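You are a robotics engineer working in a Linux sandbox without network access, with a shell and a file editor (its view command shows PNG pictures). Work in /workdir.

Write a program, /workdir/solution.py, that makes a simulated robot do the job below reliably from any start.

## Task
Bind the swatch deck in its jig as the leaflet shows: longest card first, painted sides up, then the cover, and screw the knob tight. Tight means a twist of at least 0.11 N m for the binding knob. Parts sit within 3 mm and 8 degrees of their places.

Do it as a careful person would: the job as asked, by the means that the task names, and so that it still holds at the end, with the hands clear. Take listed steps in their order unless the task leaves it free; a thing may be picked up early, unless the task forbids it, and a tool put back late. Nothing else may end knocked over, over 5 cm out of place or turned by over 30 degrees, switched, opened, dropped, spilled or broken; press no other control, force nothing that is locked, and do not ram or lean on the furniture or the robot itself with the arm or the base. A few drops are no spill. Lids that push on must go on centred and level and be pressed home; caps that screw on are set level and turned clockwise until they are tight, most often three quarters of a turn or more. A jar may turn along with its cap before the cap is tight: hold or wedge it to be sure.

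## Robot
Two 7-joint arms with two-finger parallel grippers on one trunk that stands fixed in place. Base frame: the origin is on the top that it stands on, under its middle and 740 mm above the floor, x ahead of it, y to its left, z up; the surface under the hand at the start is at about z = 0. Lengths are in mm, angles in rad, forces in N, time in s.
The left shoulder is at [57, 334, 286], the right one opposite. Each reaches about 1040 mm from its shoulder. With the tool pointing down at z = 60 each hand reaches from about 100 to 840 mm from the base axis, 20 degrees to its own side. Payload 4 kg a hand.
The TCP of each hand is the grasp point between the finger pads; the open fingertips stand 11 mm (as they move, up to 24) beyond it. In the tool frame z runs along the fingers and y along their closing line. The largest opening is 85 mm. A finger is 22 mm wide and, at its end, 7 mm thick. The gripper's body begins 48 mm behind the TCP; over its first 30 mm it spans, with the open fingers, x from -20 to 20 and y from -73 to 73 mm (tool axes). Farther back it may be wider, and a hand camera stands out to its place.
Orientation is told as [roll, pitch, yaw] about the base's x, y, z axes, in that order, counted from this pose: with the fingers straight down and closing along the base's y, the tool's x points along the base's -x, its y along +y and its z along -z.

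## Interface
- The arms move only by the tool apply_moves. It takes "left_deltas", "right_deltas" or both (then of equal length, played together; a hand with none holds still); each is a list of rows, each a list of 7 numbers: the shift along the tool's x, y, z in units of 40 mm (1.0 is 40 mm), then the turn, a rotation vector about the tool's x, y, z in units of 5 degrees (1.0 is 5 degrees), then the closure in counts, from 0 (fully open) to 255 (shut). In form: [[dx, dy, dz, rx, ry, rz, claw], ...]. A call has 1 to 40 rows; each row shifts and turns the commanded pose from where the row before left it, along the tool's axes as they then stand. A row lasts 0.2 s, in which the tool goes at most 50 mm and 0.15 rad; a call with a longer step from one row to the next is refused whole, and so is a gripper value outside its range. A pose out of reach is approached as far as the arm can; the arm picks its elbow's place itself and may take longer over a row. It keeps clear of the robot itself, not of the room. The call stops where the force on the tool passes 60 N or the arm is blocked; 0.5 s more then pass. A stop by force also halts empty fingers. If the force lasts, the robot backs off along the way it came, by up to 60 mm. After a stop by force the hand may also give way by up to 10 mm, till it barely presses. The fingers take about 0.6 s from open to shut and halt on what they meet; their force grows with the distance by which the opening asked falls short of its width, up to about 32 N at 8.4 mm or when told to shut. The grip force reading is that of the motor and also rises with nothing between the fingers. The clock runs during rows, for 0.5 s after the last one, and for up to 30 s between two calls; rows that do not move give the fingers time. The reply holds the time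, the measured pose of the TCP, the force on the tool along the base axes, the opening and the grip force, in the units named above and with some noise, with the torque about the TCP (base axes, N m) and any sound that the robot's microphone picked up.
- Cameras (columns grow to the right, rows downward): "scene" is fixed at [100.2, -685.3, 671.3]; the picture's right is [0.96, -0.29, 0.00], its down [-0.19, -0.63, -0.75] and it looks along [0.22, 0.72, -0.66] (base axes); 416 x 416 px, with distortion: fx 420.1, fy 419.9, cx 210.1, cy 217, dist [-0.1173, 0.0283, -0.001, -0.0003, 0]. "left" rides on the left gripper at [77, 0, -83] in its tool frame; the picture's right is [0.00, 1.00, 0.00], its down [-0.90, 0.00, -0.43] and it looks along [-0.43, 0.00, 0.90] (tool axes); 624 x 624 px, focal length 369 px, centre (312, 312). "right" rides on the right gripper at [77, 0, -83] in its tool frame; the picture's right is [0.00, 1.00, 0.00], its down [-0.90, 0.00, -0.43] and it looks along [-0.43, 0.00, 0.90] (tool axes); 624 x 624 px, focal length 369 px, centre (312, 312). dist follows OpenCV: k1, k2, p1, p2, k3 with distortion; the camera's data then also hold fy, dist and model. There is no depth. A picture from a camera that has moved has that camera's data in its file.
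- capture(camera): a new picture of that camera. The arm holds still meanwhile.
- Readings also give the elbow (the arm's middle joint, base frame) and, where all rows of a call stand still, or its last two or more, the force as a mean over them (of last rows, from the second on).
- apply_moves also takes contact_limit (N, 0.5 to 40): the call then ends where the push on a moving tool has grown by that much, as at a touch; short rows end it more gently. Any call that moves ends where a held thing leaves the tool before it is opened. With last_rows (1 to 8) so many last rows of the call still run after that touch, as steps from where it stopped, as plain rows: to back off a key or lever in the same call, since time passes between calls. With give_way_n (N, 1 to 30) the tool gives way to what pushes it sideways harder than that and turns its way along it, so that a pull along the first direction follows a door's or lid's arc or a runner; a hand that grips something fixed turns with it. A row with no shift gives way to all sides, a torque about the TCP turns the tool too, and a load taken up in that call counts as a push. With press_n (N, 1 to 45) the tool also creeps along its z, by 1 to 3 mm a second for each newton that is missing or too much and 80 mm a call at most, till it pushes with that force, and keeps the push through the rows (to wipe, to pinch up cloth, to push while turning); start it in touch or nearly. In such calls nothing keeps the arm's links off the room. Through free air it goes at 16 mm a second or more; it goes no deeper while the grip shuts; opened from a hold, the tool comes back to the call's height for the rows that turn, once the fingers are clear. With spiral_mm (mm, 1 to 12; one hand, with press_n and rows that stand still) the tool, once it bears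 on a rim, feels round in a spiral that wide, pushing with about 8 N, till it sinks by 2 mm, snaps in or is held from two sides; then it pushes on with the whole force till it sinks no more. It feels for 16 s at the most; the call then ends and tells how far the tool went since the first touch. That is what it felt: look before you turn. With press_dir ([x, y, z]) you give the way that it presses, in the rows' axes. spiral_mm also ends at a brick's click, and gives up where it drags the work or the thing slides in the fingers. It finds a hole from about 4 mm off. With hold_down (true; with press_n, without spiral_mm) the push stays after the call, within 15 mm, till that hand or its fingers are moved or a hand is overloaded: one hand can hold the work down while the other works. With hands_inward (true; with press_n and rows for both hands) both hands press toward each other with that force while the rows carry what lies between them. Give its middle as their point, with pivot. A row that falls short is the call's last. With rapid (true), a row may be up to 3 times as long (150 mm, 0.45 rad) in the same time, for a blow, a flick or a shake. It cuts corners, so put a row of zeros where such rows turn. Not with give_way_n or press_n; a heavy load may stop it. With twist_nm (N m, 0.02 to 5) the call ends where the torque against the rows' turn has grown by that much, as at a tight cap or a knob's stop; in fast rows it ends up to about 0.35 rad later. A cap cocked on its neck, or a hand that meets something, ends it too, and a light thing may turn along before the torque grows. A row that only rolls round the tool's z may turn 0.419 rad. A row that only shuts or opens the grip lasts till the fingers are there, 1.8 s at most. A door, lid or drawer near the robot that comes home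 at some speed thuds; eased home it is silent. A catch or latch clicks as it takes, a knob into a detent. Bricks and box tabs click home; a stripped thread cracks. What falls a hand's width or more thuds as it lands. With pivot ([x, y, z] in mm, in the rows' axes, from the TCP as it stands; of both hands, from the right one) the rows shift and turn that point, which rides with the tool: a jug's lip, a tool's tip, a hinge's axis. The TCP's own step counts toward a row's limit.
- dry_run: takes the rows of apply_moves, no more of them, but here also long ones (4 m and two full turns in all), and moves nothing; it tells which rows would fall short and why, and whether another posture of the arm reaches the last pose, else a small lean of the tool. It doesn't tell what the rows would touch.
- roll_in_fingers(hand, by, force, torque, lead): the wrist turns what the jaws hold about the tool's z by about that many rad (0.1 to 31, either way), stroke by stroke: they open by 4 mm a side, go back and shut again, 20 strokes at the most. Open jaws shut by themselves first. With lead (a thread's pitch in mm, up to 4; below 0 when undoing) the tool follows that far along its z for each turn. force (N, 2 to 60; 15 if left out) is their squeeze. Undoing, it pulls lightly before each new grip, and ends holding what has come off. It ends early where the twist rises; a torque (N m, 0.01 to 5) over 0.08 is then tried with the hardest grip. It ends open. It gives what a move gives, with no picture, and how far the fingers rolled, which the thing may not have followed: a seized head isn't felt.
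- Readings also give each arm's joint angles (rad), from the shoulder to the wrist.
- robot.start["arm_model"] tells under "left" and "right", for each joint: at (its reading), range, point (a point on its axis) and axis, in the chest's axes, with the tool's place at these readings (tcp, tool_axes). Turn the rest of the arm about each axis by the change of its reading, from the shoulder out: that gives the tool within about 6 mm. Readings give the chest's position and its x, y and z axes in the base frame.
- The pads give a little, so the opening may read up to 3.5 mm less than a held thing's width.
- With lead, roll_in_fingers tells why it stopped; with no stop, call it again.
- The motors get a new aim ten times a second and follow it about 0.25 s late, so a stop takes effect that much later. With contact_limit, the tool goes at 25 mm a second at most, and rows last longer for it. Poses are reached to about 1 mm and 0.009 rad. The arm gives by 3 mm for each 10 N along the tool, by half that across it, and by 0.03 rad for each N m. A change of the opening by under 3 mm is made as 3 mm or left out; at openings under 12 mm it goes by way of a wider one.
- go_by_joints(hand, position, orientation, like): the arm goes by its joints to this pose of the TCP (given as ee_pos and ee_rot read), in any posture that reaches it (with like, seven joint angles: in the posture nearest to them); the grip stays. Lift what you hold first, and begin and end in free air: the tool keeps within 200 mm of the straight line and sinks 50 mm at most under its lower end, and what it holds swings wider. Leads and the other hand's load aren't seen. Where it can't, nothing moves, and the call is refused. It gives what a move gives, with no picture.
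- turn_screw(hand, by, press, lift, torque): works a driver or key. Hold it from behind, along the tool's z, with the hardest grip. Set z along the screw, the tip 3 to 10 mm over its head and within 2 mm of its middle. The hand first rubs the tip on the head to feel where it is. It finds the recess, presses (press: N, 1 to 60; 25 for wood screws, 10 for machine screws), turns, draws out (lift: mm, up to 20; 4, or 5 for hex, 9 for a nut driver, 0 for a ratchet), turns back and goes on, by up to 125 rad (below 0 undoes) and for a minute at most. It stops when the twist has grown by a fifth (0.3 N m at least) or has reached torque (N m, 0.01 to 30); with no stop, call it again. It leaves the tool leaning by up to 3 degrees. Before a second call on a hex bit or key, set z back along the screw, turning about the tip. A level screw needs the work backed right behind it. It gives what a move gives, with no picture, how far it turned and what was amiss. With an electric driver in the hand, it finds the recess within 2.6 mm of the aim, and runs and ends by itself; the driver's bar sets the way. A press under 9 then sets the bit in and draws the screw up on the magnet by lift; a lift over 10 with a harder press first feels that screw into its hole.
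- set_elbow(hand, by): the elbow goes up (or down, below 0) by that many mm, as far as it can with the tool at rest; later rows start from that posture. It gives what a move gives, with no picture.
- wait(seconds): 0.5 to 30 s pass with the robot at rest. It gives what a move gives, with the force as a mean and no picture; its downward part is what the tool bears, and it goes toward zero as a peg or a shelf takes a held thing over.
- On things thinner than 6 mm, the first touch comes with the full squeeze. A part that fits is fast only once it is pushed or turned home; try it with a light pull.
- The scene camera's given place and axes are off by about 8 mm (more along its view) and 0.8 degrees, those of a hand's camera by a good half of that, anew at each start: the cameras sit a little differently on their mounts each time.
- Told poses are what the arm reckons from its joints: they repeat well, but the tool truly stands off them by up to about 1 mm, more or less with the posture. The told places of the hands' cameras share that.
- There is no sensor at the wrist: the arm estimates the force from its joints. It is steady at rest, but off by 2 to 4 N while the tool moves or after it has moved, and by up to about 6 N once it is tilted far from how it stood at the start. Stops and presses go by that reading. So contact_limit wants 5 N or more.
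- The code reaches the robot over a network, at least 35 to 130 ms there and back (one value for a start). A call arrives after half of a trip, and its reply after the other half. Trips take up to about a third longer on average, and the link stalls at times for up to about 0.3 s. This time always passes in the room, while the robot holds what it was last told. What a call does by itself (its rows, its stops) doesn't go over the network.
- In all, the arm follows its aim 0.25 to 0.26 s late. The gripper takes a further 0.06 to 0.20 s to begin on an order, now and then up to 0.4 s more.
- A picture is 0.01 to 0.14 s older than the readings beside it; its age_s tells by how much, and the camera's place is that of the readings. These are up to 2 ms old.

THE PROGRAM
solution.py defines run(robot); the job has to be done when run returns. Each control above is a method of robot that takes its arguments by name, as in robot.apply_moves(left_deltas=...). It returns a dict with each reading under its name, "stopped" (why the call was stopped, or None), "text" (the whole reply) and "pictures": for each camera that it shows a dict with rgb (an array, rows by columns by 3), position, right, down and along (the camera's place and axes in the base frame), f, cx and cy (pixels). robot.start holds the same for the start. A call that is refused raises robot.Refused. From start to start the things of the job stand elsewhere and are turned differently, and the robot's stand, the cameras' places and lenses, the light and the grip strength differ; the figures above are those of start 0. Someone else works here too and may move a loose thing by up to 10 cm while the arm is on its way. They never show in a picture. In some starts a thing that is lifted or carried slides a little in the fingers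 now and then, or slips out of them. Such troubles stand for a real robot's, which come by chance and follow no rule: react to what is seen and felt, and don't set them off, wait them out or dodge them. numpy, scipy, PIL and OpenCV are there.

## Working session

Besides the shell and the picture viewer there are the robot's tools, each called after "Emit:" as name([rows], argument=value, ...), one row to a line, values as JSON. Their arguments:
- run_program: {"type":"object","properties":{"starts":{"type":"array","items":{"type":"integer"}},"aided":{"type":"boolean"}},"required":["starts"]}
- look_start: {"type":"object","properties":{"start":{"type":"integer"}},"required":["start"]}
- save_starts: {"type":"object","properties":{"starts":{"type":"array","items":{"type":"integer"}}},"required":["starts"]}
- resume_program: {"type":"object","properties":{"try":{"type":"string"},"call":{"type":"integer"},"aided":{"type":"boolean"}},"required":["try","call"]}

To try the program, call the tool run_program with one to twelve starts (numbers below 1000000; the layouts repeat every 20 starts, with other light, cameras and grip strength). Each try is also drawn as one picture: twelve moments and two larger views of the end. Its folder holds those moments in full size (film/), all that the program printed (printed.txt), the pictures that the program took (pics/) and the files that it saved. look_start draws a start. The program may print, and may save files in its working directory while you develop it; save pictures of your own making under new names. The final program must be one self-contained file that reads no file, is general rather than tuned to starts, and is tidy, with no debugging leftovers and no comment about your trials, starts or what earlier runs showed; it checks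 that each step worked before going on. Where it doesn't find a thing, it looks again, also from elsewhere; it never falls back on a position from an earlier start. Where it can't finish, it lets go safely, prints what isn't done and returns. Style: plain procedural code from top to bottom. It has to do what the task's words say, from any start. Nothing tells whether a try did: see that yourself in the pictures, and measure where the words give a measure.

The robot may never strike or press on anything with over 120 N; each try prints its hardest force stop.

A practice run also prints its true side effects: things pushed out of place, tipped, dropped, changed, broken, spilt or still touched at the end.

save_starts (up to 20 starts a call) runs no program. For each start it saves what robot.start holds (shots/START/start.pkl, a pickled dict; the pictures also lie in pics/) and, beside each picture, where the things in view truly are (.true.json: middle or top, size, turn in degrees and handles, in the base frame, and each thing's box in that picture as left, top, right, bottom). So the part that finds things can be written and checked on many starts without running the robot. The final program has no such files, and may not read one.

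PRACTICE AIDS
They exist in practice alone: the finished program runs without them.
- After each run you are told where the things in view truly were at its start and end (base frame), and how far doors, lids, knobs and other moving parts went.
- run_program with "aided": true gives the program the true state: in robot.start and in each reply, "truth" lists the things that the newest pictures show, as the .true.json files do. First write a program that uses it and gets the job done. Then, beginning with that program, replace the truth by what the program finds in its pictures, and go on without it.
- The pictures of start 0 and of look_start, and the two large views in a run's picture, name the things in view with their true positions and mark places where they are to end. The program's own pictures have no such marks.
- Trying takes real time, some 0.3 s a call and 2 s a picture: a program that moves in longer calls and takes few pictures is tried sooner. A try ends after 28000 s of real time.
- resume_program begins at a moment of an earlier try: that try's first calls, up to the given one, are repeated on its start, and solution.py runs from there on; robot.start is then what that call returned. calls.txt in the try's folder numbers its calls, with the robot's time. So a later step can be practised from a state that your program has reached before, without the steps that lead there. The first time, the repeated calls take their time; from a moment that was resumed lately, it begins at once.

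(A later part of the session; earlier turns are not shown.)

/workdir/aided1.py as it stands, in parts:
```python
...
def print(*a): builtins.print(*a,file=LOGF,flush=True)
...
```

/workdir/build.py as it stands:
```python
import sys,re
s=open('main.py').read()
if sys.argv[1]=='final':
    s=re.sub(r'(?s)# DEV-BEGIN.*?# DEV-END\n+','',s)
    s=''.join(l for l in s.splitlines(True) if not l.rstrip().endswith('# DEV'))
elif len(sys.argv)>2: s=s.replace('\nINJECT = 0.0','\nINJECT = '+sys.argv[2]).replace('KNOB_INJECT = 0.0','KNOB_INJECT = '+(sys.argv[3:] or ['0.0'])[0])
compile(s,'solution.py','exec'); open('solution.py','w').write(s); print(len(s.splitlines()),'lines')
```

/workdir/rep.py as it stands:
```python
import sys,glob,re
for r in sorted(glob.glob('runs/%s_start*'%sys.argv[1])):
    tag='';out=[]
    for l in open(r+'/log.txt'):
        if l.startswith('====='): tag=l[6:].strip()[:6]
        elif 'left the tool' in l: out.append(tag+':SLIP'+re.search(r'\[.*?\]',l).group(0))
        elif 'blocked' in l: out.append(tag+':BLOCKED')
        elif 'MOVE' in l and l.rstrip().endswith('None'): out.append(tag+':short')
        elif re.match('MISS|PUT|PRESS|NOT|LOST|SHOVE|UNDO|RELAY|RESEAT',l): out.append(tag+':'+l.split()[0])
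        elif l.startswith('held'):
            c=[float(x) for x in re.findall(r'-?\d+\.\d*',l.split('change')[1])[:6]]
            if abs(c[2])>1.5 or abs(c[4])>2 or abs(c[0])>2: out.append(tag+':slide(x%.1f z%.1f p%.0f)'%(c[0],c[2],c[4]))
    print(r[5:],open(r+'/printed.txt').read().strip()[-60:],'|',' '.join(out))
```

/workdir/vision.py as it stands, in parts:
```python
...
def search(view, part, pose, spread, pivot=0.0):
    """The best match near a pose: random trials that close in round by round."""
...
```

Emit:
run_program(starts=[163,1194,1173,1178,1060,1041,1121,1137,1119,1108,1023,1141])

```text
start 163: the program ran to its end; ended at 580 s after 401 calls; force stops 0; side effects: none; picture: runs/102_start163/film.png
truly, at the start (base frame, mm): umber swatch card middle [354.0, -23.0, 15.0], turned -90.0 degrees; sienna swatch card middle [254.0, -257.0, 15.0], turned -90.0 degrees; sap swatch card middle [362.0, -389.0, 15.0], turned -90.0 degrees; leaf swatch card middle [366.0, 109.0, 15.0], turned -90.0 degrees; viridian swatch card middle [370.0, -191.0, 15.0], turned -90.0 degrees; cerulean swatch card middle [374.0, -323.0, 15.0], turned -90.0 degrees; ultramarine swatch card middle [234.0, 43.0, 15.0], turned -90.0 degrees; violet swatch card middle [382.0, 43.0, 15.0], turned -90.0 degrees; rose swatch card middle [226.0, -323.0, 15.0], turned -90.0 degrees; alizarin swatch card middle [222.0, -191.0, 15.0], turned -90.0 degrees; burnt orange swatch card middle [218.0, 109.0, 15.0], turned -90.0 degrees; gold swatch card middle [214.0, -389.0, 15.0], turned -90.0 degrees; lemon swatch card middle [402.0, -257.0, 15.0], turned -90.0 degrees; deck cover middle [207.0, -23.0, 16.0], turned -90.0 degrees; binding knob middle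 [434.0, -128.0, 15.0], turned -142.0 degrees; swatch leaflet middle [576.0, -175.0, 133.0], turned -90.0 degrees
truly, at the end (base frame, mm): umber swatch card middle [302.0, -106.0, 23.0], turned -90.0 degrees; sienna swatch card middle [306.0, -106.0, 25.0], turned -90.0 degrees; sap swatch card middle [310.0, -106.0, 27.0], turned -90.0 degrees; leaf swatch card middle [314.0, -106.0, 29.0], turned -90.0 degrees; viridian swatch card middle [318.0, -106.0, 31.0], turned -90.0 degrees; cerulean swatch card middle [322.0, -106.0, 33.0], turned -91.0 degrees; ultramarine swatch card middle [326.0, -106.0, 35.0], turned -91.0 degrees; violet swatch card middle [330.0, -106.0, 37.0], turned -91.0 degrees; rose swatch card middle [334.0, -106.0, 39.0], turned -91.0 degrees; alizarin swatch card middle [338.0, -106.0, 41.0], turned -91.0 degrees; burnt orange swatch card middle [342.0, -106.0, 43.0], turned -90.0 degrees; gold swatch card middle [346.0, -106.0, 45.0], turned -90.0 degrees; lemon swatch card middle [350.0, -106.0, 47.0], turned -90.0 degrees; deck cover middle [355.0, -106.0, 49.0], turned -90.0 degrees; binding knob middle [375.0, -106.0, 59.0], turned 79.0 degrees; deck back middle [298.0, -106.0, 37.0], turned -90.0 degrees
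The deck is bound and the knob is tight.

start 1194: the program ran to its end; ended at 593 s after 414 calls; force stops 0; side effects: none; picture: runs/102_start1194/film.png
truly, at the start (base frame, mm): umber swatch card middle [354.0, 27.0, 15.0], turned -90.0 degrees; sienna swatch card middle [254.0, -207.0, 15.0], turned -90.0 degrees; sap swatch card middle [362.0, -339.0, 15.0], turned -90.0 degrees; leaf swatch card middle [366.0, 159.0, 15.0], turned -90.0 degrees; viridian swatch card middle [370.0, -141.0, 15.0], turned -90.0 degrees; cerulean swatch card middle [374.0, -273.0, 15.0], turned -90.0 degrees; ultramarine swatch card middle [234.0, 93.0, 15.0], turned -90.0 degrees; violet swatch card middle [382.0, 93.0, 15.0], turned -90.0 degrees; rose swatch card middle [226.0, -273.0, 15.0], turned -90.0 degrees; alizarin swatch card middle [222.0, -141.0, 15.0], turned -90.0 degrees; burnt orange swatch card middle [218.0, 159.0, 15.0], turned -90.0 degrees; gold swatch card middle [214.0, -339.0, 15.0], turned -90.0 degrees; lemon swatch card middle [402.0, -207.0, 15.0], turned -90.0 degrees; deck cover middle [207.0, 27.0, 16.0], turned -90.0 degrees; binding knob middle [418.0, -27.0, 15.0], turned 36.0 degrees; swatch leaflet middle [570.0, -80.0, 133.0], turned -90.0 degrees
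truly, at the end (base frame, mm): umber swatch card middle [302.0, -56.0, 23.0], turned -90.0 degrees; sienna swatch card middle [306.0, -56.0, 25.0], turned -90.0 degrees; sap swatch card middle [311.0, -56.0, 27.0], turned -90.0 degrees; leaf swatch card middle [314.0, -56.0, 29.0], turned -90.0 degrees; viridian swatch card middle [318.0, -56.0, 31.0], turned -90.0 degrees; cerulean swatch card middle [323.0, -56.0, 33.0], turned -90.0 degrees; ultramarine swatch card middle [327.0, -56.0, 35.0], turned -90.0 degrees; violet swatch card middle [331.0, -56.0, 37.0], turned -91.0 degrees; rose swatch card middle [334.0, -56.0, 39.0], turned -90.0 degrees; alizarin swatch card middle [338.0, -56.0, 41.0], turned -90.0 degrees; burnt orange swatch card middle [342.0, -56.0, 43.0], turned -90.0 degrees; gold swatch card middle [346.0, -56.0, 45.0], turned -89.0 degrees; lemon swatch card middle [350.0, -56.0, 47.0], turned -89.0 degrees; deck cover middle [355.0, -56.0, 49.0], turned -90.0 degrees; binding knob middle [375.0, -57.0, 59.0], turned -101.0 degrees; deck back middle [298.0, -56.0, 37.0], turned -90.0 degrees
The deck is bound and the knob is tight.

start 1173: the program ran to its end; ended at 598 s after 412 calls; force stops 0; side effects: none; picture: runs/102_start1173/film.png
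truly, at the start (base frame, mm): umber swatch card middle [354.0, 127.0, 15.0], turned -90.0 degrees; sienna swatch card middle [254.0, -107.0, 15.0], turned -90.0 degrees; sap swatch card middle [362.0, -239.0, 15.0], turned -90.0 degrees; leaf swatch card middle [366.0, 259.0, 15.0], turned -90.0 degrees; viridian swatch card middle [370.0, -41.0, 15.0], turned -90.0 degrees; cerulean swatch card middle [374.0, -173.0, 15.0], turned -90.0 degrees; ultramarine swatch card middle [234.0, 193.0, 15.0], turned -90.0 degrees; violet swatch card middle [382.0, 193.0, 15.0], turned -90.0 degrees; rose swatch card middle [226.0, -173.0, 15.0], turned -90.0 degrees; alizarin swatch card middle [222.0, -41.0, 15.0], turned -90.0 degrees; burnt orange swatch card middle [218.0, 259.0, 15.0], turned -90.0 degrees; gold swatch card middle [214.0, -239.0, 15.0], turned -90.0 degrees; lemon swatch card middle [402.0, -107.0, 15.0], turned -90.0 degrees; deck cover middle [207.0, 127.0, 16.0], turned -90.0 degrees; binding knob middle [445.0, 39.0, 15.0], turned -135.0 degrees; deck back middle [298.0, 43.0, 37.0], turned -90.0 degrees
truly, at the end (base frame, mm): umber swatch card middle [302.0, 42.0, 23.0], turned -90.0 degrees; sienna swatch card middle [306.0, 42.0, 25.0], turned -90.0 degrees; sap swatch card middle [310.0, 42.0, 27.0], turned -90.0 degrees; leaf swatch card middle [314.0, 42.0, 29.0], turned -90.0 degrees; viridian swatch card middle [318.0, 43.0, 31.0], turned -90.0 degrees; cerulean swatch card middle [322.0, 42.0, 33.0], turned -90.0 degrees; ultramarine swatch card middle [326.0, 43.0, 35.0], turned -90.0 degrees; violet swatch card middle [330.0, 42.0, 37.0], turned -90.0 degrees; rose swatch card middle [334.0, 42.0, 39.0], turned -90.0 degrees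; alizarin swatch card middle [338.0, 43.0, 41.0], turned -90.0 degrees; burnt orange swatch card middle [343.0, 43.0, 43.0], turned -90.0 degrees; gold swatch card middle [347.0, 43.0, 45.0], turned -90.0 degrees; lemon swatch card middle [350.0, 43.0, 47.0], turned -90.0 degrees; deck cover middle [355.0, 43.0, 49.0], turned -90.0 degrees; binding knob middle [375.0, 43.0, 59.0], turned 88.0 degrees; deck back middle [298.0, 43.0, 37.0], turned -90.0 degrees
The deck is bound and the knob is tight.

start 1178: the program ran to its end; ended at 617 s after 404 calls; force stops 0; side effects: none; picture: runs/102_start1178/film.png
truly, at the start (base frame, mm): umber swatch card middle [354.0, 27.0, 15.0], turned -90.0 degrees; sienna swatch card middle [254.0, -207.0, 15.0], turned -90.0 degrees; sap swatch card middle [362.0, -339.0, 15.0], turned -90.0 degrees; leaf swatch card middle [366.0, 159.0, 15.0], turned -90.0 degrees; viridian swatch card middle [370.0, -141.0, 15.0], turned -90.0 degrees; cerulean swatch card middle [374.0, -273.0, 15.0], turned -90.0 degrees; ultramarine swatch card middle [234.0, 93.0, 15.0], turned -90.0 degrees; violet swatch card middle [382.0, 93.0, 15.0], turned -90.0 degrees; rose swatch card middle [226.0, -273.0, 15.0], turned -90.0 degrees; alizarin swatch card middle [222.0, -141.0, 15.0], turned -90.0 degrees; burnt orange swatch card middle [218.0, 159.0, 15.0], turned -90.0 degrees; gold swatch card middle [214.0, -339.0, 15.0], turned -90.0 degrees; lemon swatch card middle [402.0, -207.0, 15.0], turned -90.0 degrees; deck cover middle [207.0, 27.0, 16.0], turned -90.0 degrees; binding knob middle [420.0, -76.0, 15.0], turned -13.0 degrees; swatch leaflet middle [577.0, -43.0, 133.0], turned -91.0 degrees
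truly, at the end (base frame, mm): umber swatch card middle [301.0, -57.0, 23.0], turned -90.0 degrees; sienna swatch card middle [305.0, -57.0, 25.0], turned -90.0 degrees; sap swatch card middle [310.0, -57.0, 27.0], turned -90.0 degrees; leaf swatch card middle [313.0, -58.0, 29.0], turned -90.0 degrees; viridian swatch card middle [317.0, -57.0, 31.0], turned -90.0 degrees; cerulean swatch card middle [321.0, -58.0, 33.0], turned -90.0 degrees; ultramarine swatch card middle [326.0, -58.0, 35.0], turned -90.0 degrees; violet swatch card middle [330.0, -57.0, 37.0], turned -90.0 degrees; rose swatch card middle [333.0, -58.0, 39.0], turned -90.0 degrees; alizarin swatch card middle [338.0, -57.0, 41.0], turned -90.0 degrees; burnt orange swatch card middle [342.0, -57.0, 43.0], turned -90.0 degrees; gold swatch card middle [346.0, -57.0, 45.0], turned -90.0 degrees; lemon swatch card middle [349.0, -57.0, 47.0], turned -90.0 degrees; deck cover middle [354.0, -57.0, 49.0], turned -90.0 degrees; binding knob middle [375.0, -57.0, 59.0], turned -155.0 degrees; deck back middle [298.0, -58.0, 37.0], turned -90.0 degrees
The deck is bound and the knob is tight.

start 1060: the program ran to its end; ended at 596 s after 405 calls; force stops 0; side effects: none; picture: runs/102_start1060/film.png
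truly, at the start (base frame, mm): umber swatch card middle [404.0, 77.0, 15.0], turned -90.0 degrees; sienna swatch card middle [304.0, -157.0, 15.0], turned -90.0 degrees; sap swatch card middle [412.0, -289.0, 15.0], turned -90.0 degrees; leaf swatch card middle [416.0, 209.0, 15.0], turned -90.0 degrees; viridian swatch card middle [420.0, -91.0, 15.0], turned -90.0 degrees; cerulean swatch card middle [424.0, -223.0, 15.0], turned -90.0 degrees; ultramarine swatch card middle [284.0, 143.0, 15.0], turned -90.0 degrees; violet swatch card middle [432.0, 143.0, 15.0], turned -90.0 degrees; rose swatch card middle [276.0, -223.0, 15.0], turned -90.0 degrees; alizarin swatch card middle [272.0, -91.0, 15.0], turned -90.0 degrees; burnt orange swatch card middle [268.0, 209.0, 15.0], turned -90.0 degrees; gold swatch card middle [264.0, -289.0, 15.0], turned -90.0 degrees; lemon swatch card middle [452.0, -157.0, 15.0], turned -90.0 degrees; deck cover middle [257.0, 77.0, 16.0], turned -90.0 degrees; binding knob middle [491.0, 25.0, 15.0], turned 166.0 degrees; swatch leaflet middle [628.0, -57.0, 133.0], turned -91.0 degrees
truly, at the end (base frame, mm): umber swatch card middle [352.0, -7.0, 23.0], turned -90.0 degrees; sienna swatch card middle [356.0, -7.0, 25.0], turned -90.0 degrees; sap swatch card middle [360.0, -7.0, 27.0], turned -90.0 degrees; leaf swatch card middle [364.0, -7.0, 29.0], turned -90.0 degrees; viridian swatch card middle [369.0, -7.0, 31.0], turned -90.0 degrees; cerulean swatch card middle [373.0, -7.0, 33.0], turned -90.0 degrees; ultramarine swatch card middle [376.0, -7.0, 35.0], turned -90.0 degrees; violet swatch card middle [380.0, -7.0, 37.0], turned -90.0 degrees; rose swatch card middle [385.0, -7.0, 39.0], turned -90.0 degrees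; alizarin swatch card middle [389.0, -7.0, 41.0], turned -90.0 degrees; burnt orange swatch card middle [393.0, -6.0, 43.0], turned -91.0 degrees; gold swatch card middle [397.0, -6.0, 45.0], turned -91.0 degrees; lemon swatch card middle [401.0, -6.0, 47.0], turned -92.0 degrees; deck cover middle [405.0, -7.0, 49.0], turned -92.0 degrees; binding knob middle [425.0, -7.0, 59.0], turned 36.0 degrees; deck back middle [348.0, -7.0, 37.0], turned -90.0 degrees
The deck is bound and the knob is tight.

start 1041: the program ran to its end; ended at 595 s after 401 calls; force stops 0; side effects: none; picture: runs/102_start1041/film.png
truly, at the start (base frame, mm): umber swatch card middle [304.0, 127.0, 15.0], turned -90.0 degrees; sienna swatch card middle [204.0, -107.0, 15.0], turned -90.0 degrees; sap swatch card middle [312.0, -239.0, 15.0], turned -90.0 degrees; leaf swatch card middle [316.0, 259.0, 15.0], turned -90.0 degrees; viridian swatch card middle [320.0, -41.0, 15.0], turned -90.0 degrees; cerulean swatch card middle [324.0, -173.0, 15.0], turned -90.0 degrees; ultramarine swatch card middle [184.0, 193.0, 15.0], turned -90.0 degrees; violet swatch card middle [332.0, 193.0, 15.0], turned -90.0 degrees; rose swatch card middle [176.0, -173.0, 15.0], turned -90.0 degrees; alizarin swatch card middle [172.0, -41.0, 15.0], turned -90.0 degrees; burnt orange swatch card middle [168.0, 259.0, 15.0], turned -90.0 degrees; gold swatch card middle [164.0, -239.0, 15.0], turned -90.0 degrees; lemon swatch card middle [352.0, -107.0, 15.0], turned -90.0 degrees; deck cover middle [157.0, 127.0, 16.0], turned -90.0 degrees; binding knob middle [346.0, 84.0, 15.0], turned 0.0 degrees; swatch leaflet middle [522.0, 19.0, 133.0], turned -90.0 degrees
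truly, at the end (base frame, mm): umber swatch card middle [252.0, 41.0, 23.0], turned -89.0 degrees; sienna swatch card middle [256.0, 41.0, 25.0], turned -89.0 degrees; sap swatch card middle [260.0, 42.0, 27.0], turned -89.0 degrees; leaf swatch card middle [264.0, 42.0, 29.0], turned -89.0 degrees; viridian swatch card middle [268.0, 42.0, 31.0], turned -89.0 degrees; cerulean swatch card middle [272.0, 42.0, 33.0], turned -89.0 degrees; ultramarine swatch card middle [276.0, 42.0, 35.0], turned -89.0 degrees; violet swatch card middle [280.0, 42.0, 37.0], turned -89.0 degrees; rose swatch card middle [284.0, 42.0, 39.0], turned -89.0 degrees; alizarin swatch card middle [288.0, 42.0, 41.0], turned -89.0 degrees; burnt orange swatch card middle [292.0, 42.0, 43.0], turned -89.0 degrees; gold swatch card middle [295.0, 42.0, 45.0], turned -89.0 degrees; lemon swatch card middle [300.0, 42.0, 47.0], turned -89.0 degrees; deck cover middle [304.0, 42.0, 49.0], turned -90.0 degrees; binding knob middle [325.0, 43.0, 59.0], turned 166.0 degrees; deck back middle [248.0, 42.0, 37.0], turned -89.0 degrees
The deck is bound and the knob is tight.

start 1121: the program ran to its end; ended at 596 s after 409 calls; force stops 0; side effects: none; picture: runs/102_start1121/film.png
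truly, at the start (base frame, mm): umber swatch card middle [304.0, 127.0, 15.0], turned -90.0 degrees; sienna swatch card middle [204.0, -107.0, 15.0], turned -90.0 degrees; sap swatch card middle [312.0, -239.0, 15.0], turned -90.0 degrees; leaf swatch card middle [316.0, 259.0, 15.0], turned -90.0 degrees; viridian swatch card middle [320.0, -41.0, 15.0], turned -90.0 degrees; cerulean swatch card middle [324.0, -173.0, 15.0], turned -90.0 degrees; ultramarine swatch card middle [184.0, 193.0, 15.0], turned -90.0 degrees; violet swatch card middle [332.0, 193.0, 15.0], turned -90.0 degrees; rose swatch card middle [176.0, -173.0, 15.0], turned -90.0 degrees; alizarin swatch card middle [172.0, -41.0, 15.0], turned -90.0 degrees; burnt orange swatch card middle [168.0, 259.0, 15.0], turned -90.0 degrees; gold swatch card middle [164.0, -239.0, 15.0], turned -90.0 degrees; lemon swatch card middle [352.0, -107.0, 15.0], turned -90.0 degrees; deck cover middle [157.0, 127.0, 16.0], turned -90.0 degrees; binding knob middle [346.0, 84.0, 15.0], turned 0.0 degrees; swatch leaflet middle [522.0, 19.0, 133.0], turned -90.0 degrees
truly, at the end (base frame, mm): umber swatch card middle [251.0, 42.0, 23.0], turned -90.0 degrees; sienna swatch card middle [256.0, 42.0, 25.0], turned -90.0 degrees; sap swatch card middle [259.0, 42.0, 27.0], turned -90.0 degrees; leaf swatch card middle [264.0, 42.0, 29.0], turned -90.0 degrees; viridian swatch card middle [267.0, 42.0, 31.0], turned -90.0 degrees; cerulean swatch card middle [272.0, 42.0, 33.0], turned -90.0 degrees; ultramarine swatch card middle [276.0, 42.0, 35.0], turned -90.0 degrees; violet swatch card middle [280.0, 42.0, 37.0], turned -90.0 degrees; rose swatch card middle [283.0, 42.0, 39.0], turned -89.0 degrees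; alizarin swatch card middle [287.0, 42.0, 41.0], turned -89.0 degrees; burnt orange swatch card middle [292.0, 42.0, 43.0], turned -89.0 degrees; gold swatch card middle [295.0, 42.0, 45.0], turned -89.0 degrees; lemon swatch card middle [299.0, 43.0, 47.0], turned -89.0 degrees; deck cover middle [304.0, 43.0, 49.0], turned -90.0 degrees; binding knob middle [325.0, 43.0, 59.0], turned 163.0 degrees; deck back middle [248.0, 42.0, 37.0], turned -89.0 degrees
The deck is bound and the knob is tight.

start 1137: the program ran to its end; ended at 623 s after 413 calls; force stops 0; side effects: none; picture: runs/102_start1137/film.png
truly, at the start (base frame, mm): umber swatch card middle [304.0, 127.0, 15.0], turned -90.0 degrees; sienna swatch card middle [204.0, -107.0, 15.0], turned -90.0 degrees; sap swatch card middle [312.0, -239.0, 15.0], turned -90.0 degrees; leaf swatch card middle [316.0, 259.0, 15.0], turned -90.0 degrees; viridian swatch card middle [320.0, -41.0, 15.0], turned -90.0 degrees; cerulean swatch card middle [324.0, -173.0, 15.0], turned -90.0 degrees; ultramarine swatch card middle [184.0, 193.0, 15.0], turned -90.0 degrees; violet swatch card middle [332.0, 193.0, 15.0], turned -90.0 degrees; rose swatch card middle [176.0, -173.0, 15.0], turned -90.0 degrees; alizarin swatch card middle [172.0, -41.0, 15.0], turned -90.0 degrees; burnt orange swatch card middle [168.0, 259.0, 15.0], turned -90.0 degrees; gold swatch card middle [164.0, -239.0, 15.0], turned -90.0 degrees; lemon swatch card middle [352.0, -107.0, 15.0], turned -90.0 degrees; deck cover middle [157.0, 127.0, 16.0], turned -90.0 degrees; binding knob middle [372.0, 53.0, 15.0], turned -41.0 degrees; swatch leaflet middle [534.0, -2.0, 133.0], turned -90.0 degrees
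truly, at the end (base frame, mm): umber swatch card middle [252.0, 43.0, 23.0], turned -90.0 degrees; sienna swatch card middle [256.0, 43.0, 25.0], turned -90.0 degrees; sap swatch card middle [259.0, 43.0, 27.0], turned -90.0 degrees; leaf swatch card middle [263.0, 43.0, 29.0], turned -90.0 degrees; viridian swatch card middle [267.0, 43.0, 31.0], turned -90.0 degrees; cerulean swatch card middle [272.0, 43.0, 33.0], turned -90.0 degrees; ultramarine swatch card middle [276.0, 43.0, 35.0], turned -90.0 degrees; violet swatch card middle [279.0, 43.0, 37.0], turned -90.0 degrees; rose swatch card middle [284.0, 43.0, 39.0], turned -89.0 degrees; alizarin swatch card middle [288.0, 43.0, 41.0], turned -89.0 degrees; burnt orange swatch card middle [291.0, 43.0, 43.0], turned -89.0 degrees; gold swatch card middle [295.0, 43.0, 45.0], turned -89.0 degrees; lemon swatch card middle [299.0, 43.0, 47.0], turned -89.0 degrees; deck cover middle [304.0, 44.0, 49.0], turned -90.0 degrees; binding knob middle [325.0, 43.0, 59.0], turned -176.0 degrees; deck back middle [248.0, 43.0, 37.0], turned -90.0 degrees
The deck is bound and the knob is tight.

start 1119: the program ran to its end; ended at 652 s after 436 calls; force stops 0; side effects: none; picture: runs/102_start1119/film.png
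truly, at the start (base frame, mm): umber swatch card middle [354.0, 27.0, 15.0], turned -90.0 degrees; sienna swatch card middle [254.0, -207.0, 15.0], turned -90.0 degrees; sap swatch card middle [362.0, -339.0, 15.0], turned -90.0 degrees; leaf swatch card middle [366.0, 159.0, 15.0], turned -90.0 degrees; viridian swatch card middle [370.0, -141.0, 15.0], turned -90.0 degrees; cerulean swatch card middle [374.0, -273.0, 15.0], turned -90.0 degrees; ultramarine swatch card middle [234.0, 93.0, 15.0], turned -90.0 degrees; violet swatch card middle [382.0, 93.0, 15.0], turned -90.0 degrees; rose swatch card middle [226.0, -273.0, 15.0], turned -90.0 degrees; alizarin swatch card middle [222.0, -141.0, 15.0], turned -90.0 degrees; burnt orange swatch card middle [218.0, 159.0, 15.0], turned -90.0 degrees; gold swatch card middle [214.0, -339.0, 15.0], turned -90.0 degrees; lemon swatch card middle [402.0, -207.0, 15.0], turned -90.0 degrees; deck cover middle [207.0, 27.0, 16.0], turned -90.0 degrees; binding knob middle [415.0, -84.0, 15.0], turned 9.0 degrees; swatch leaflet middle [578.0, -127.0, 133.0], turned -89.0 degrees
truly, at the end (base frame, mm): umber swatch card middle [301.0, -57.0, 23.0], turned -90.0 degrees; sienna swatch card middle [305.0, -57.0, 25.0], turned -90.0 degrees; sap swatch card middle [309.0, -57.0, 27.0], turned -90.0 degrees; leaf swatch card middle [314.0, -57.0, 29.0], turned -90.0 degrees; viridian swatch card middle [317.0, -57.0, 31.0], turned -90.0 degrees; cerulean swatch card middle [321.0, -57.0, 33.0], turned -90.0 degrees; ultramarine swatch card middle [325.0, -57.0, 35.0], turned -90.0 degrees; violet swatch card middle [329.0, -57.0, 37.0], turned -90.0 degrees; rose swatch card middle [333.0, -56.0, 39.0], turned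 -91.0 degrees; alizarin swatch card middle [338.0, -56.0, 41.0], turned -90.0 degrees; burnt orange swatch card middle [341.0, -56.0, 43.0], turned -91.0 degrees; gold swatch card middle [345.0, -56.0, 45.0], turned -90.0 degrees; lemon swatch card middle [350.0, -56.0, 47.0], turned -90.0 degrees; deck cover middle [354.0, -56.0, 49.0], turned -90.0 degrees; binding knob middle [375.0, -57.0, 59.0], turned -131.0 degrees; deck back middle [298.0, -57.0, 37.0], turned -90.0 degrees
The deck is bound and the knob is tight.

start 1108: the program ran to its end; ended at 603 s after 411 calls; force stops 0; side effects: none; picture: runs/102_start1108/film.png
truly, at the start (base frame, mm): umber swatch card middle [354.0, 27.0, 15.0], turned -90.0 degrees; sienna swatch card middle [254.0, -207.0, 15.0], turned -90.0 degrees; sap swatch card middle [362.0, -339.0, 15.0], turned -90.0 degrees; leaf swatch card middle [366.0, 159.0, 15.0], turned -90.0 degrees; viridian swatch card middle [370.0, -141.0, 15.0], turned -90.0 degrees; cerulean swatch card middle [374.0, -273.0, 15.0], turned -90.0 degrees; ultramarine swatch card middle [234.0, 93.0, 15.0], turned -90.0 degrees; violet swatch card middle [382.0, 93.0, 15.0], turned -90.0 degrees; rose swatch card middle [226.0, -273.0, 15.0], turned -90.0 degrees; alizarin swatch card middle [222.0, -141.0, 15.0], turned -90.0 degrees; burnt orange swatch card middle [218.0, 159.0, 15.0], turned -90.0 degrees; gold swatch card middle [214.0, -339.0, 15.0], turned -90.0 degrees; lemon swatch card middle [402.0, -207.0, 15.0], turned -90.0 degrees; deck cover middle [207.0, 27.0, 16.0], turned -90.0 degrees; binding knob middle [429.0, -57.0, 15.0], turned 90.0 degrees; swatch leaflet middle [573.0, -82.0, 133.0],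 turned -91.0 degrees
truly, at the end (base frame, mm): umber swatch card middle [302.0, -57.0, 23.0], turned -89.0 degrees; sienna swatch card middle [306.0, -57.0, 25.0], turned -89.0 degrees; sap swatch card middle [310.0, -57.0, 27.0], turned -89.0 degrees; leaf swatch card middle [314.0, -57.0, 29.0], turned -89.0 degrees; viridian swatch card middle [318.0, -57.0, 31.0], turned -89.0 degrees; cerulean swatch card middle [322.0, -57.0, 33.0], turned -89.0 degrees; ultramarine swatch card middle [326.0, -57.0, 35.0], turned -89.0 degrees; violet swatch card middle [330.0, -57.0, 37.0], turned -89.0 degrees; rose swatch card middle [334.0, -57.0, 39.0], turned -89.0 degrees; alizarin swatch card middle [338.0, -57.0, 41.0], turned -89.0 degrees; burnt orange swatch card middle [342.0, -57.0, 43.0], turned -89.0 degrees; gold swatch card middle [346.0, -56.0, 45.0], turned -89.0 degrees; lemon swatch card middle [350.0, -56.0, 47.0], turned -90.0 degrees; deck cover middle [355.0, -56.0, 49.0], turned -90.0 degrees; binding knob middle [375.0, -56.0, 59.0], turned -46.0 degrees; deck back middle [298.0, -57.0, 37.0], turned -89.0 degrees
The deck is bound and the knob is tight.

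start 1023: the program ran to its end; ended at 599 s after 411 calls; force stops 0; side effects: none; picture: runs/102_start1023/film.png
truly, at the start (base frame, mm): umber swatch card middle [354.0, -23.0, 15.0], turned -90.0 degrees; sienna swatch card middle [254.0, -257.0, 15.0], turned -90.0 degrees; sap swatch card middle [362.0, -389.0, 15.0], turned -90.0 degrees; leaf swatch card middle [366.0, 109.0, 15.0], turned -90.0 degrees; viridian swatch card middle [370.0, -191.0, 15.0], turned -90.0 degrees; cerulean swatch card middle [374.0, -323.0, 15.0], turned -90.0 degrees; ultramarine swatch card middle [234.0, 43.0, 15.0], turned -90.0 degrees; violet swatch card middle [382.0, 43.0, 15.0], turned -90.0 degrees; rose swatch card middle [226.0, -323.0, 15.0], turned -90.0 degrees; alizarin swatch card middle [222.0, -191.0, 15.0], turned -90.0 degrees; burnt orange swatch card middle [218.0, 109.0, 15.0], turned -90.0 degrees; gold swatch card middle [214.0, -389.0, 15.0], turned -90.0 degrees; lemon swatch card middle [402.0, -257.0, 15.0], turned -90.0 degrees; deck cover middle [207.0, -23.0, 16.0], turned -90.0 degrees; binding knob middle [434.0, -128.0, 15.0], turned -142.0 degrees; swatch leaflet middle [576.0, -175.0, 133.0], turned -90.0 degrees
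truly, at the end (base frame, mm): umber swatch card middle [302.0, -107.0, 23.0], turned -90.0 degrees; sienna swatch card middle [305.0, -107.0, 25.0], turned -90.0 degrees; sap swatch card middle [309.0, -107.0, 27.0], turned -90.0 degrees; leaf swatch card middle [314.0, -107.0, 29.0], turned -90.0 degrees; viridian swatch card middle [317.0, -107.0, 31.0], turned -90.0 degrees; cerulean swatch card middle [322.0, -107.0, 33.0], turned -90.0 degrees; ultramarine swatch card middle [326.0, -107.0, 35.0], turned -90.0 degrees; violet swatch card middle [330.0, -107.0, 37.0], turned -90.0 degrees; rose swatch card middle [333.0, -107.0, 39.0], turned -90.0 degrees; alizarin swatch card middle [338.0, -107.0, 41.0], turned -90.0 degrees; burnt orange swatch card middle [341.0, -107.0, 43.0], turned -90.0 degrees; gold swatch card middle [345.0, -107.0, 45.0], turned -89.0 degrees; lemon swatch card middle [350.0, -107.0, 47.0], turned -90.0 degrees; deck cover middle [354.0, -107.0, 49.0], turned -90.0 degrees; binding knob middle [375.0, -107.0, 59.0], turned 84.0 degrees; deck back middle [298.0, -107.0, 37.0], turned -90.0 degrees
The deck is bound and the knob is tight.

start 1141: the program ran to its end; ended at 648 s after 412 calls; force stops 0; side effects: none; picture: runs/102_start1141/film.png
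truly, at the start (base frame, mm): umber swatch card middle [304.0, 127.0, 15.0], turned -90.0 degrees; sienna swatch card middle [204.0, -107.0, 15.0], turned -90.0 degrees; sap swatch card middle [312.0, -239.0, 15.0], turned -90.0 degrees; leaf swatch card middle [316.0, 259.0, 15.0], turned -90.0 degrees; viridian swatch card middle [320.0, -41.0, 15.0], turned -90.0 degrees; cerulean swatch card middle [324.0, -173.0, 15.0], turned -90.0 degrees; ultramarine swatch card middle [184.0, 193.0, 15.0], turned -90.0 degrees; violet swatch card middle [332.0, 193.0, 15.0], turned -90.0 degrees; rose swatch card middle [176.0, -173.0, 15.0], turned -90.0 degrees; alizarin swatch card middle [172.0, -41.0, 15.0], turned -90.0 degrees; gold swatch card middle [164.0, -239.0, 15.0], turned -90.0 degrees; lemon swatch card middle [352.0, -107.0, 15.0], turned -90.0 degrees; deck cover middle [157.0, 127.0, 16.0], turned -90.0 degrees; binding knob middle [346.0, 84.0, 15.0], turned 0.0 degrees; swatch leaflet middle [522.0, 19.0, 133.0], turned -90.0 degrees; deck back middle [248.0, 43.0, 37.0], turned -90.0 degrees
truly, at the end (base frame, mm): umber swatch card middle [252.0, 42.0, 23.0], turned -89.0 degrees; sienna swatch card middle [256.0, 42.0, 25.0], turned -89.0 degrees; sap swatch card middle [260.0, 42.0, 27.0], turned -89.0 degrees; leaf swatch card middle [264.0, 42.0, 29.0], turned -89.0 degrees; viridian swatch card middle [268.0, 42.0, 31.0], turned -89.0 degrees; cerulean swatch card middle [272.0, 42.0, 33.0], turned -89.0 degrees; ultramarine swatch card middle [276.0, 42.0, 35.0], turned -89.0 degrees; violet swatch card middle [280.0, 42.0, 37.0], turned -89.0 degrees; rose swatch card middle [284.0, 43.0, 39.0], turned -89.0 degrees; alizarin swatch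 card middle [288.0, 43.0, 41.0], turned -89.0 degrees; burnt orange swatch card middle [292.0, 43.0, 43.0], turned -89.0 degrees; gold swatch card middle [296.0, 43.0, 45.0], turned -89.0 degrees; lemon swatch card middle [300.0, 43.0, 47.0], turned -89.0 degrees; deck cover middle [305.0, 43.0, 49.0], turned -90.0 degrees; binding knob middle [325.0, 43.0, 59.0], turned 162.0 degrees; deck back middle [248.0, 42.0, 37.0], turned -90.0 degrees
The deck is bound and the knob is tight.
```

```bash
cd /workdir; python3 rep.py 102; cat > margins.py <<'E'
import glob,re,sys,numpy as np
runs=[f for r in sys.argv[1:] for f in sorted(glob.glob('runs/%s_start*/log.txt'%r))]
Q={}
def add(k,v,f,tag): Q.setdefault(k,[]).append((v,f[5:-8],tag))
for f in runs:
    tag=''
    for l in open(f):
        if l.startswith('====='): tag=l[6:12]
        m=re.search(r'score ([\d.-]+) share ([\d.]+)',l)
        if l.startswith('lying'): add('lying score >.45',float(m[1]),f,tag); add('lying share >.5',float(m[2]),f,tag)
        elif l.startswith('held 0.2'): add('held score >.6',float(m[1]),f,tag); add('held share >.5',float(m[2]),f,tag)
        elif l.startswith('stacked'): w=l.split(); add('stacked >.68',max(float(w[2]),float(w[4])),f,tag); add('stacked margin >.1',float(w[2])-float(w[4]),f,tag)
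        elif l.startswith('post'): add('post share >.6',float(re.search(r'share ([\d.]+)',l)[1]),f,tag)
        elif l.startswith('disc'): m=re.search(r'share ([\d.]+) marks ([\d.]+)',l); add('disc share >.55/.7',float(m[1]),f,tag); add('-marks <.045',-float(m[2]),f,tag)
        elif l.startswith('deck'): add('deck >.6',float(re.search(r'score ([\d.]+)',l)[1]),f,tag)
        elif l.startswith('mount'): add('mount n >=15',int(l.split()[-1]),f,tag)
        elif l.startswith('jig fine'): add('jig >.5',float(l.split(']')[-1].split()[0]),f,tag)
        elif l.startswith('jig ['): add('found 14',int(l.split()[-1]),f,tag)
for k,v in Q.items(): print(k,len(v),'|',' '.join('%.2f:%s:%s'%(a,b[9:],c.strip()) for a,b,c in sorted(v)[:5]))
E
python3 margins.py 099 102 089 080
```

```text
102_start1023 The deck is bound and the knob is tight. | 90 mm :slide(x0.3 z-1.6 p0)
102_start1041 The deck is bound and the knob is tight. | 
102_start1060 The deck is bound and the knob is tight. | 
102_start1108 The deck is bound and the knob is tight. | cover :PRESS
102_start1119 The deck is bound and the knob is tight. | 122 mm:slide(x0.1 z-1.5 p0) 82 mm :PUT
102_start1121 The deck is bound and the knob is tight. | 
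102_start1137 The deck is bound and the knob is tight. | 106 mm:slide(x0.5 z-3.0 p3)
102_start1141 The deck is bound and the knob is tight. | 106 mm:PRESS
102_start1173 The deck is bound and the knob is tight. | 
102_start1178 The deck is bound and the knob is tight. | 114 mm:slide(x-0.1 z-1.6 p0)
102_start1194 The deck is bound and the knob is tight. | 106 mm:slide(x0.3 z-3.8 p1)
102_start163 The deck is bound and the knob is tight. | cover :slide(x2.0 z-0.6 p-2) cover :slide(x2.1 z-0.7 p-2) cover :slide(x2.1 z-0.6 p-2)
mount n >=15 48 | 24.00:133: 24.00:149: 26.00:1052: 28.00:1037: 28.00:1086:
jig >.5 48 | 0.72:163: 0.75:1010: 0.78:1086: 0.82:150: 0.82:149:
found 14 48 | 14.00:1009: 14.00:1010: 14.00:1032: 14.00:1037: 14.00:1052:
post share >.6 97 | 0.77:149:knob t 0.83:1082:square 0.85:1041:knob t 0.85:1194:knob t 0.88:1130:square
lying score >.45 673 | 0.87:1184:130 mm 0.90:1010:cover 0.92:1041:cover 0.92:163:cover 0.93:1009:cover
lying share >.5 673 | 0.77:1009:cover 0.77:1041:cover 0.78:1086:cover 0.78:1130:cover 0.78:132:cover
held score >.6 1349 | 0.59:133:154 mm 0.70:140:130 mm 0.71:1137:cover 0.74:1037:82 mm 0.75:137:cover
held share >.5 1349 | 0.58:1009:cover 0.60:140:cover 0.60:149:cover 0.60:1173:cover 0.61:1149:cover
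stacked >.68 679 | 0.52:151:130 mm 0.53:151:130 mm 0.77:1184:cover 0.81:151:cover 0.82:138:cover
stacked margin >.1 679 | -0.72:1141:106 mm -0.56:1052:90 mm 0.01:152:cover 0.08:145:cover 0.08:145:cover
disc share >.55/.7 202 | 0.55:1010:knob t 0.57:1009:knob t 0.59:1010:knob t 0.61:1009:knob t 0.62:1010:knob t
-marks <.045 202 | -0.13:138:knob t -0.03:1041:knob t -0.03:1009:knob t -0.03:1041:knob t -0.02:1121:knob t
deck >.6 47 | 0.91:163:knob t 0.93:1010:knob t 0.93:1086:knob t 0.93:1041:knob t 0.94:1184:knob t
```

```bash
cd /workdir && awk '/===== 82/,/===== 74/' runs/102_start1119/log.txt | cut -c1-200; awk '/===== cover/,/===== square/' runs/102_start163/log.txt | cut -c1-200
```

```text
===== 82 mm card t 311.6
grasp depth 8.0 aside 0.0 lean 14
  pic 51 t 315.9
lying [ 244.4  -337.94   16.02] rpy [-0.    0.02  0.1 ] score 1.00 share 1.00 
settle 2.5
grip 36.0 36.7 short by 1.0
  pic 52 t 326.9
held 0.2 [375.93 -56.3   74.09] rpy [1.33 0.15 0.07] change [-0.46  0.24  0.39] rpy [ 1.33  0.15 -0.03] score 0.91 share 0.87 
PUT BACK
  pic 53 t 342.0
post [376.6 -56.9  55. ] r 2.79 share 1.00 eye [377.52 -55.99 156.28]
grasp depth 8.0 aside 0.0 lean 14
  pic 54 t 346.7
lying [ 246.08 -338.58   16.34] rpy [ 0.01  0.02 -0.36] score 1.00 share 1.00 
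grip 36.0 37.0 short by 0.1
  pic 55 t 356.5
held 0.2 [377.28 -56.63  73.86] rpy [ 1.38 -0.06 -0.33] change [0.15 0.36 0.36] rpy [ 1.5   0.11 -0.  ] score 0.91 share 0.93 
  pic 56 t 360.6
held 0.2 [377.49 -57.25  53.  ] rpy [-0.05  0.01 -0.02] change [0.14 0.05 0.1 ] rpy [-0.26 -0.05  0.01] score 0.91 share 0.92 
hole - post [ 0.89 -0.35 53.  ] force [0.0, -0.1, 0.2] lowest 50.4
off [-0.89  0.35]
off [-0.49 -0.42]
off [0.61 0.18]
off [ 0.31 -0.02]
  pic 57 t 369.2
stacked 43.0 0.99 49.4 0.39 
===== 74 mm card t 369.2
===== cover t 329.1
grasp depth 7.0 aside 0.0 lean 0
  pic 59 t 332.3
lying [226.54 -22.31  16.97] rpy [-0.    0.02  0.02] score 0.92 share 0.80 
grip 36.0 32.8 short by -0.3
  pic 60 t 340.7
held 0.2 [ 377.25 -104.67   74.42] rpy [-0.06 -1.58 -0.71] change [ 2.02  0.96 -0.58] rpy [-0.06 -1.58 -0.84] score 0.81 share 0.62 
held 1 [ 377.37 -104.66   74.32] rpy [-0.03 -1.66 -0.75] change [ 2.13  0.97 -0.68] rpy [-0.03 -1.66 -0.88] score 0.81 share 0.61 
held 3 [ 377.31 -104.68   74.37] rpy [-0.02 -1.62 -0.77] change [ 2.07  0.95 -0.63] rpy [-0.02 -1.62 -0.91] score 0.80 share 0.62 
  pic 61 t 344.6
held 0.2 [ 374.52 -105.75   54.06] rpy [2.22 1.21 0.41] change [-0.88 -0.43 -0.22] rpy [2.18 1.31 0.09] score 0.91 share 0.70 
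hole - post [-0.41  0.12 54.06] force [0.9, 0.2, 1.4] lowest 51.3
off [ 0.41 -0.12]
off [ 0.61 -0.12]
off [-0.39  0.68]
off [-0.69 -0.44]
off [ 0.41 -0.04]
  pic 62 t 354.4
stacked 47.0 0.91 49.4 0.68 
===== square
```

```bash
cd /workdir && python3 build.py final && awk 'length>120{print FILENAME": "FNR": "length}' solution.py; grep -nE "note\(|mark\(|inject|truth|DEV|pickle|open\(" solution.py; cp solution.py final_v20.py; python3 - <<'E'
import re,ast,builtins
s=open('/workdir/solution.py').read()
t=ast.parse(s)
top=set()
for n in t.body:
    if isinstance(n,(ast.FunctionDef,ast.ClassDef)): top.add(n.name)
    elif isinstance(n,ast.Assign): top|={x.id for x in ast.walk(n.targets[0]) if isinstance(x,ast.Name)}
    elif isinstance(n,(ast.Import,ast.ImportFrom)): top|={a.asname or a.name for a in n.names}
print('unused',[n for n in top if len(re.findall(r'\b'+n+r'\b',s))<2])
for f in t.body:
    if isinstance(f,ast.FunctionDef):
        loc={x.id for x in ast.walk(f) if isinstance(x,ast.Name) and isinstance(x.ctx,ast.Store)}|{a.arg for a in ast.walk(f) if isinstance(a,ast.arg)}|{g.name for g in ast.walk(f) if isinstance(g,(ast.FunctionDef,ast.ExceptHandler))}
        used={x.id for x in ast.walk(f) if isinstance(x,ast.Name) and isinstance(x.ctx,ast.Load)}
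        und=used-loc-top-set(dir(builtins)); un=loc-used-{f.name,'_'}
        if und or un: print(f.name,'undefined',und,'unused',un)
E
```

```text
1267 lines
unused ['run']
```

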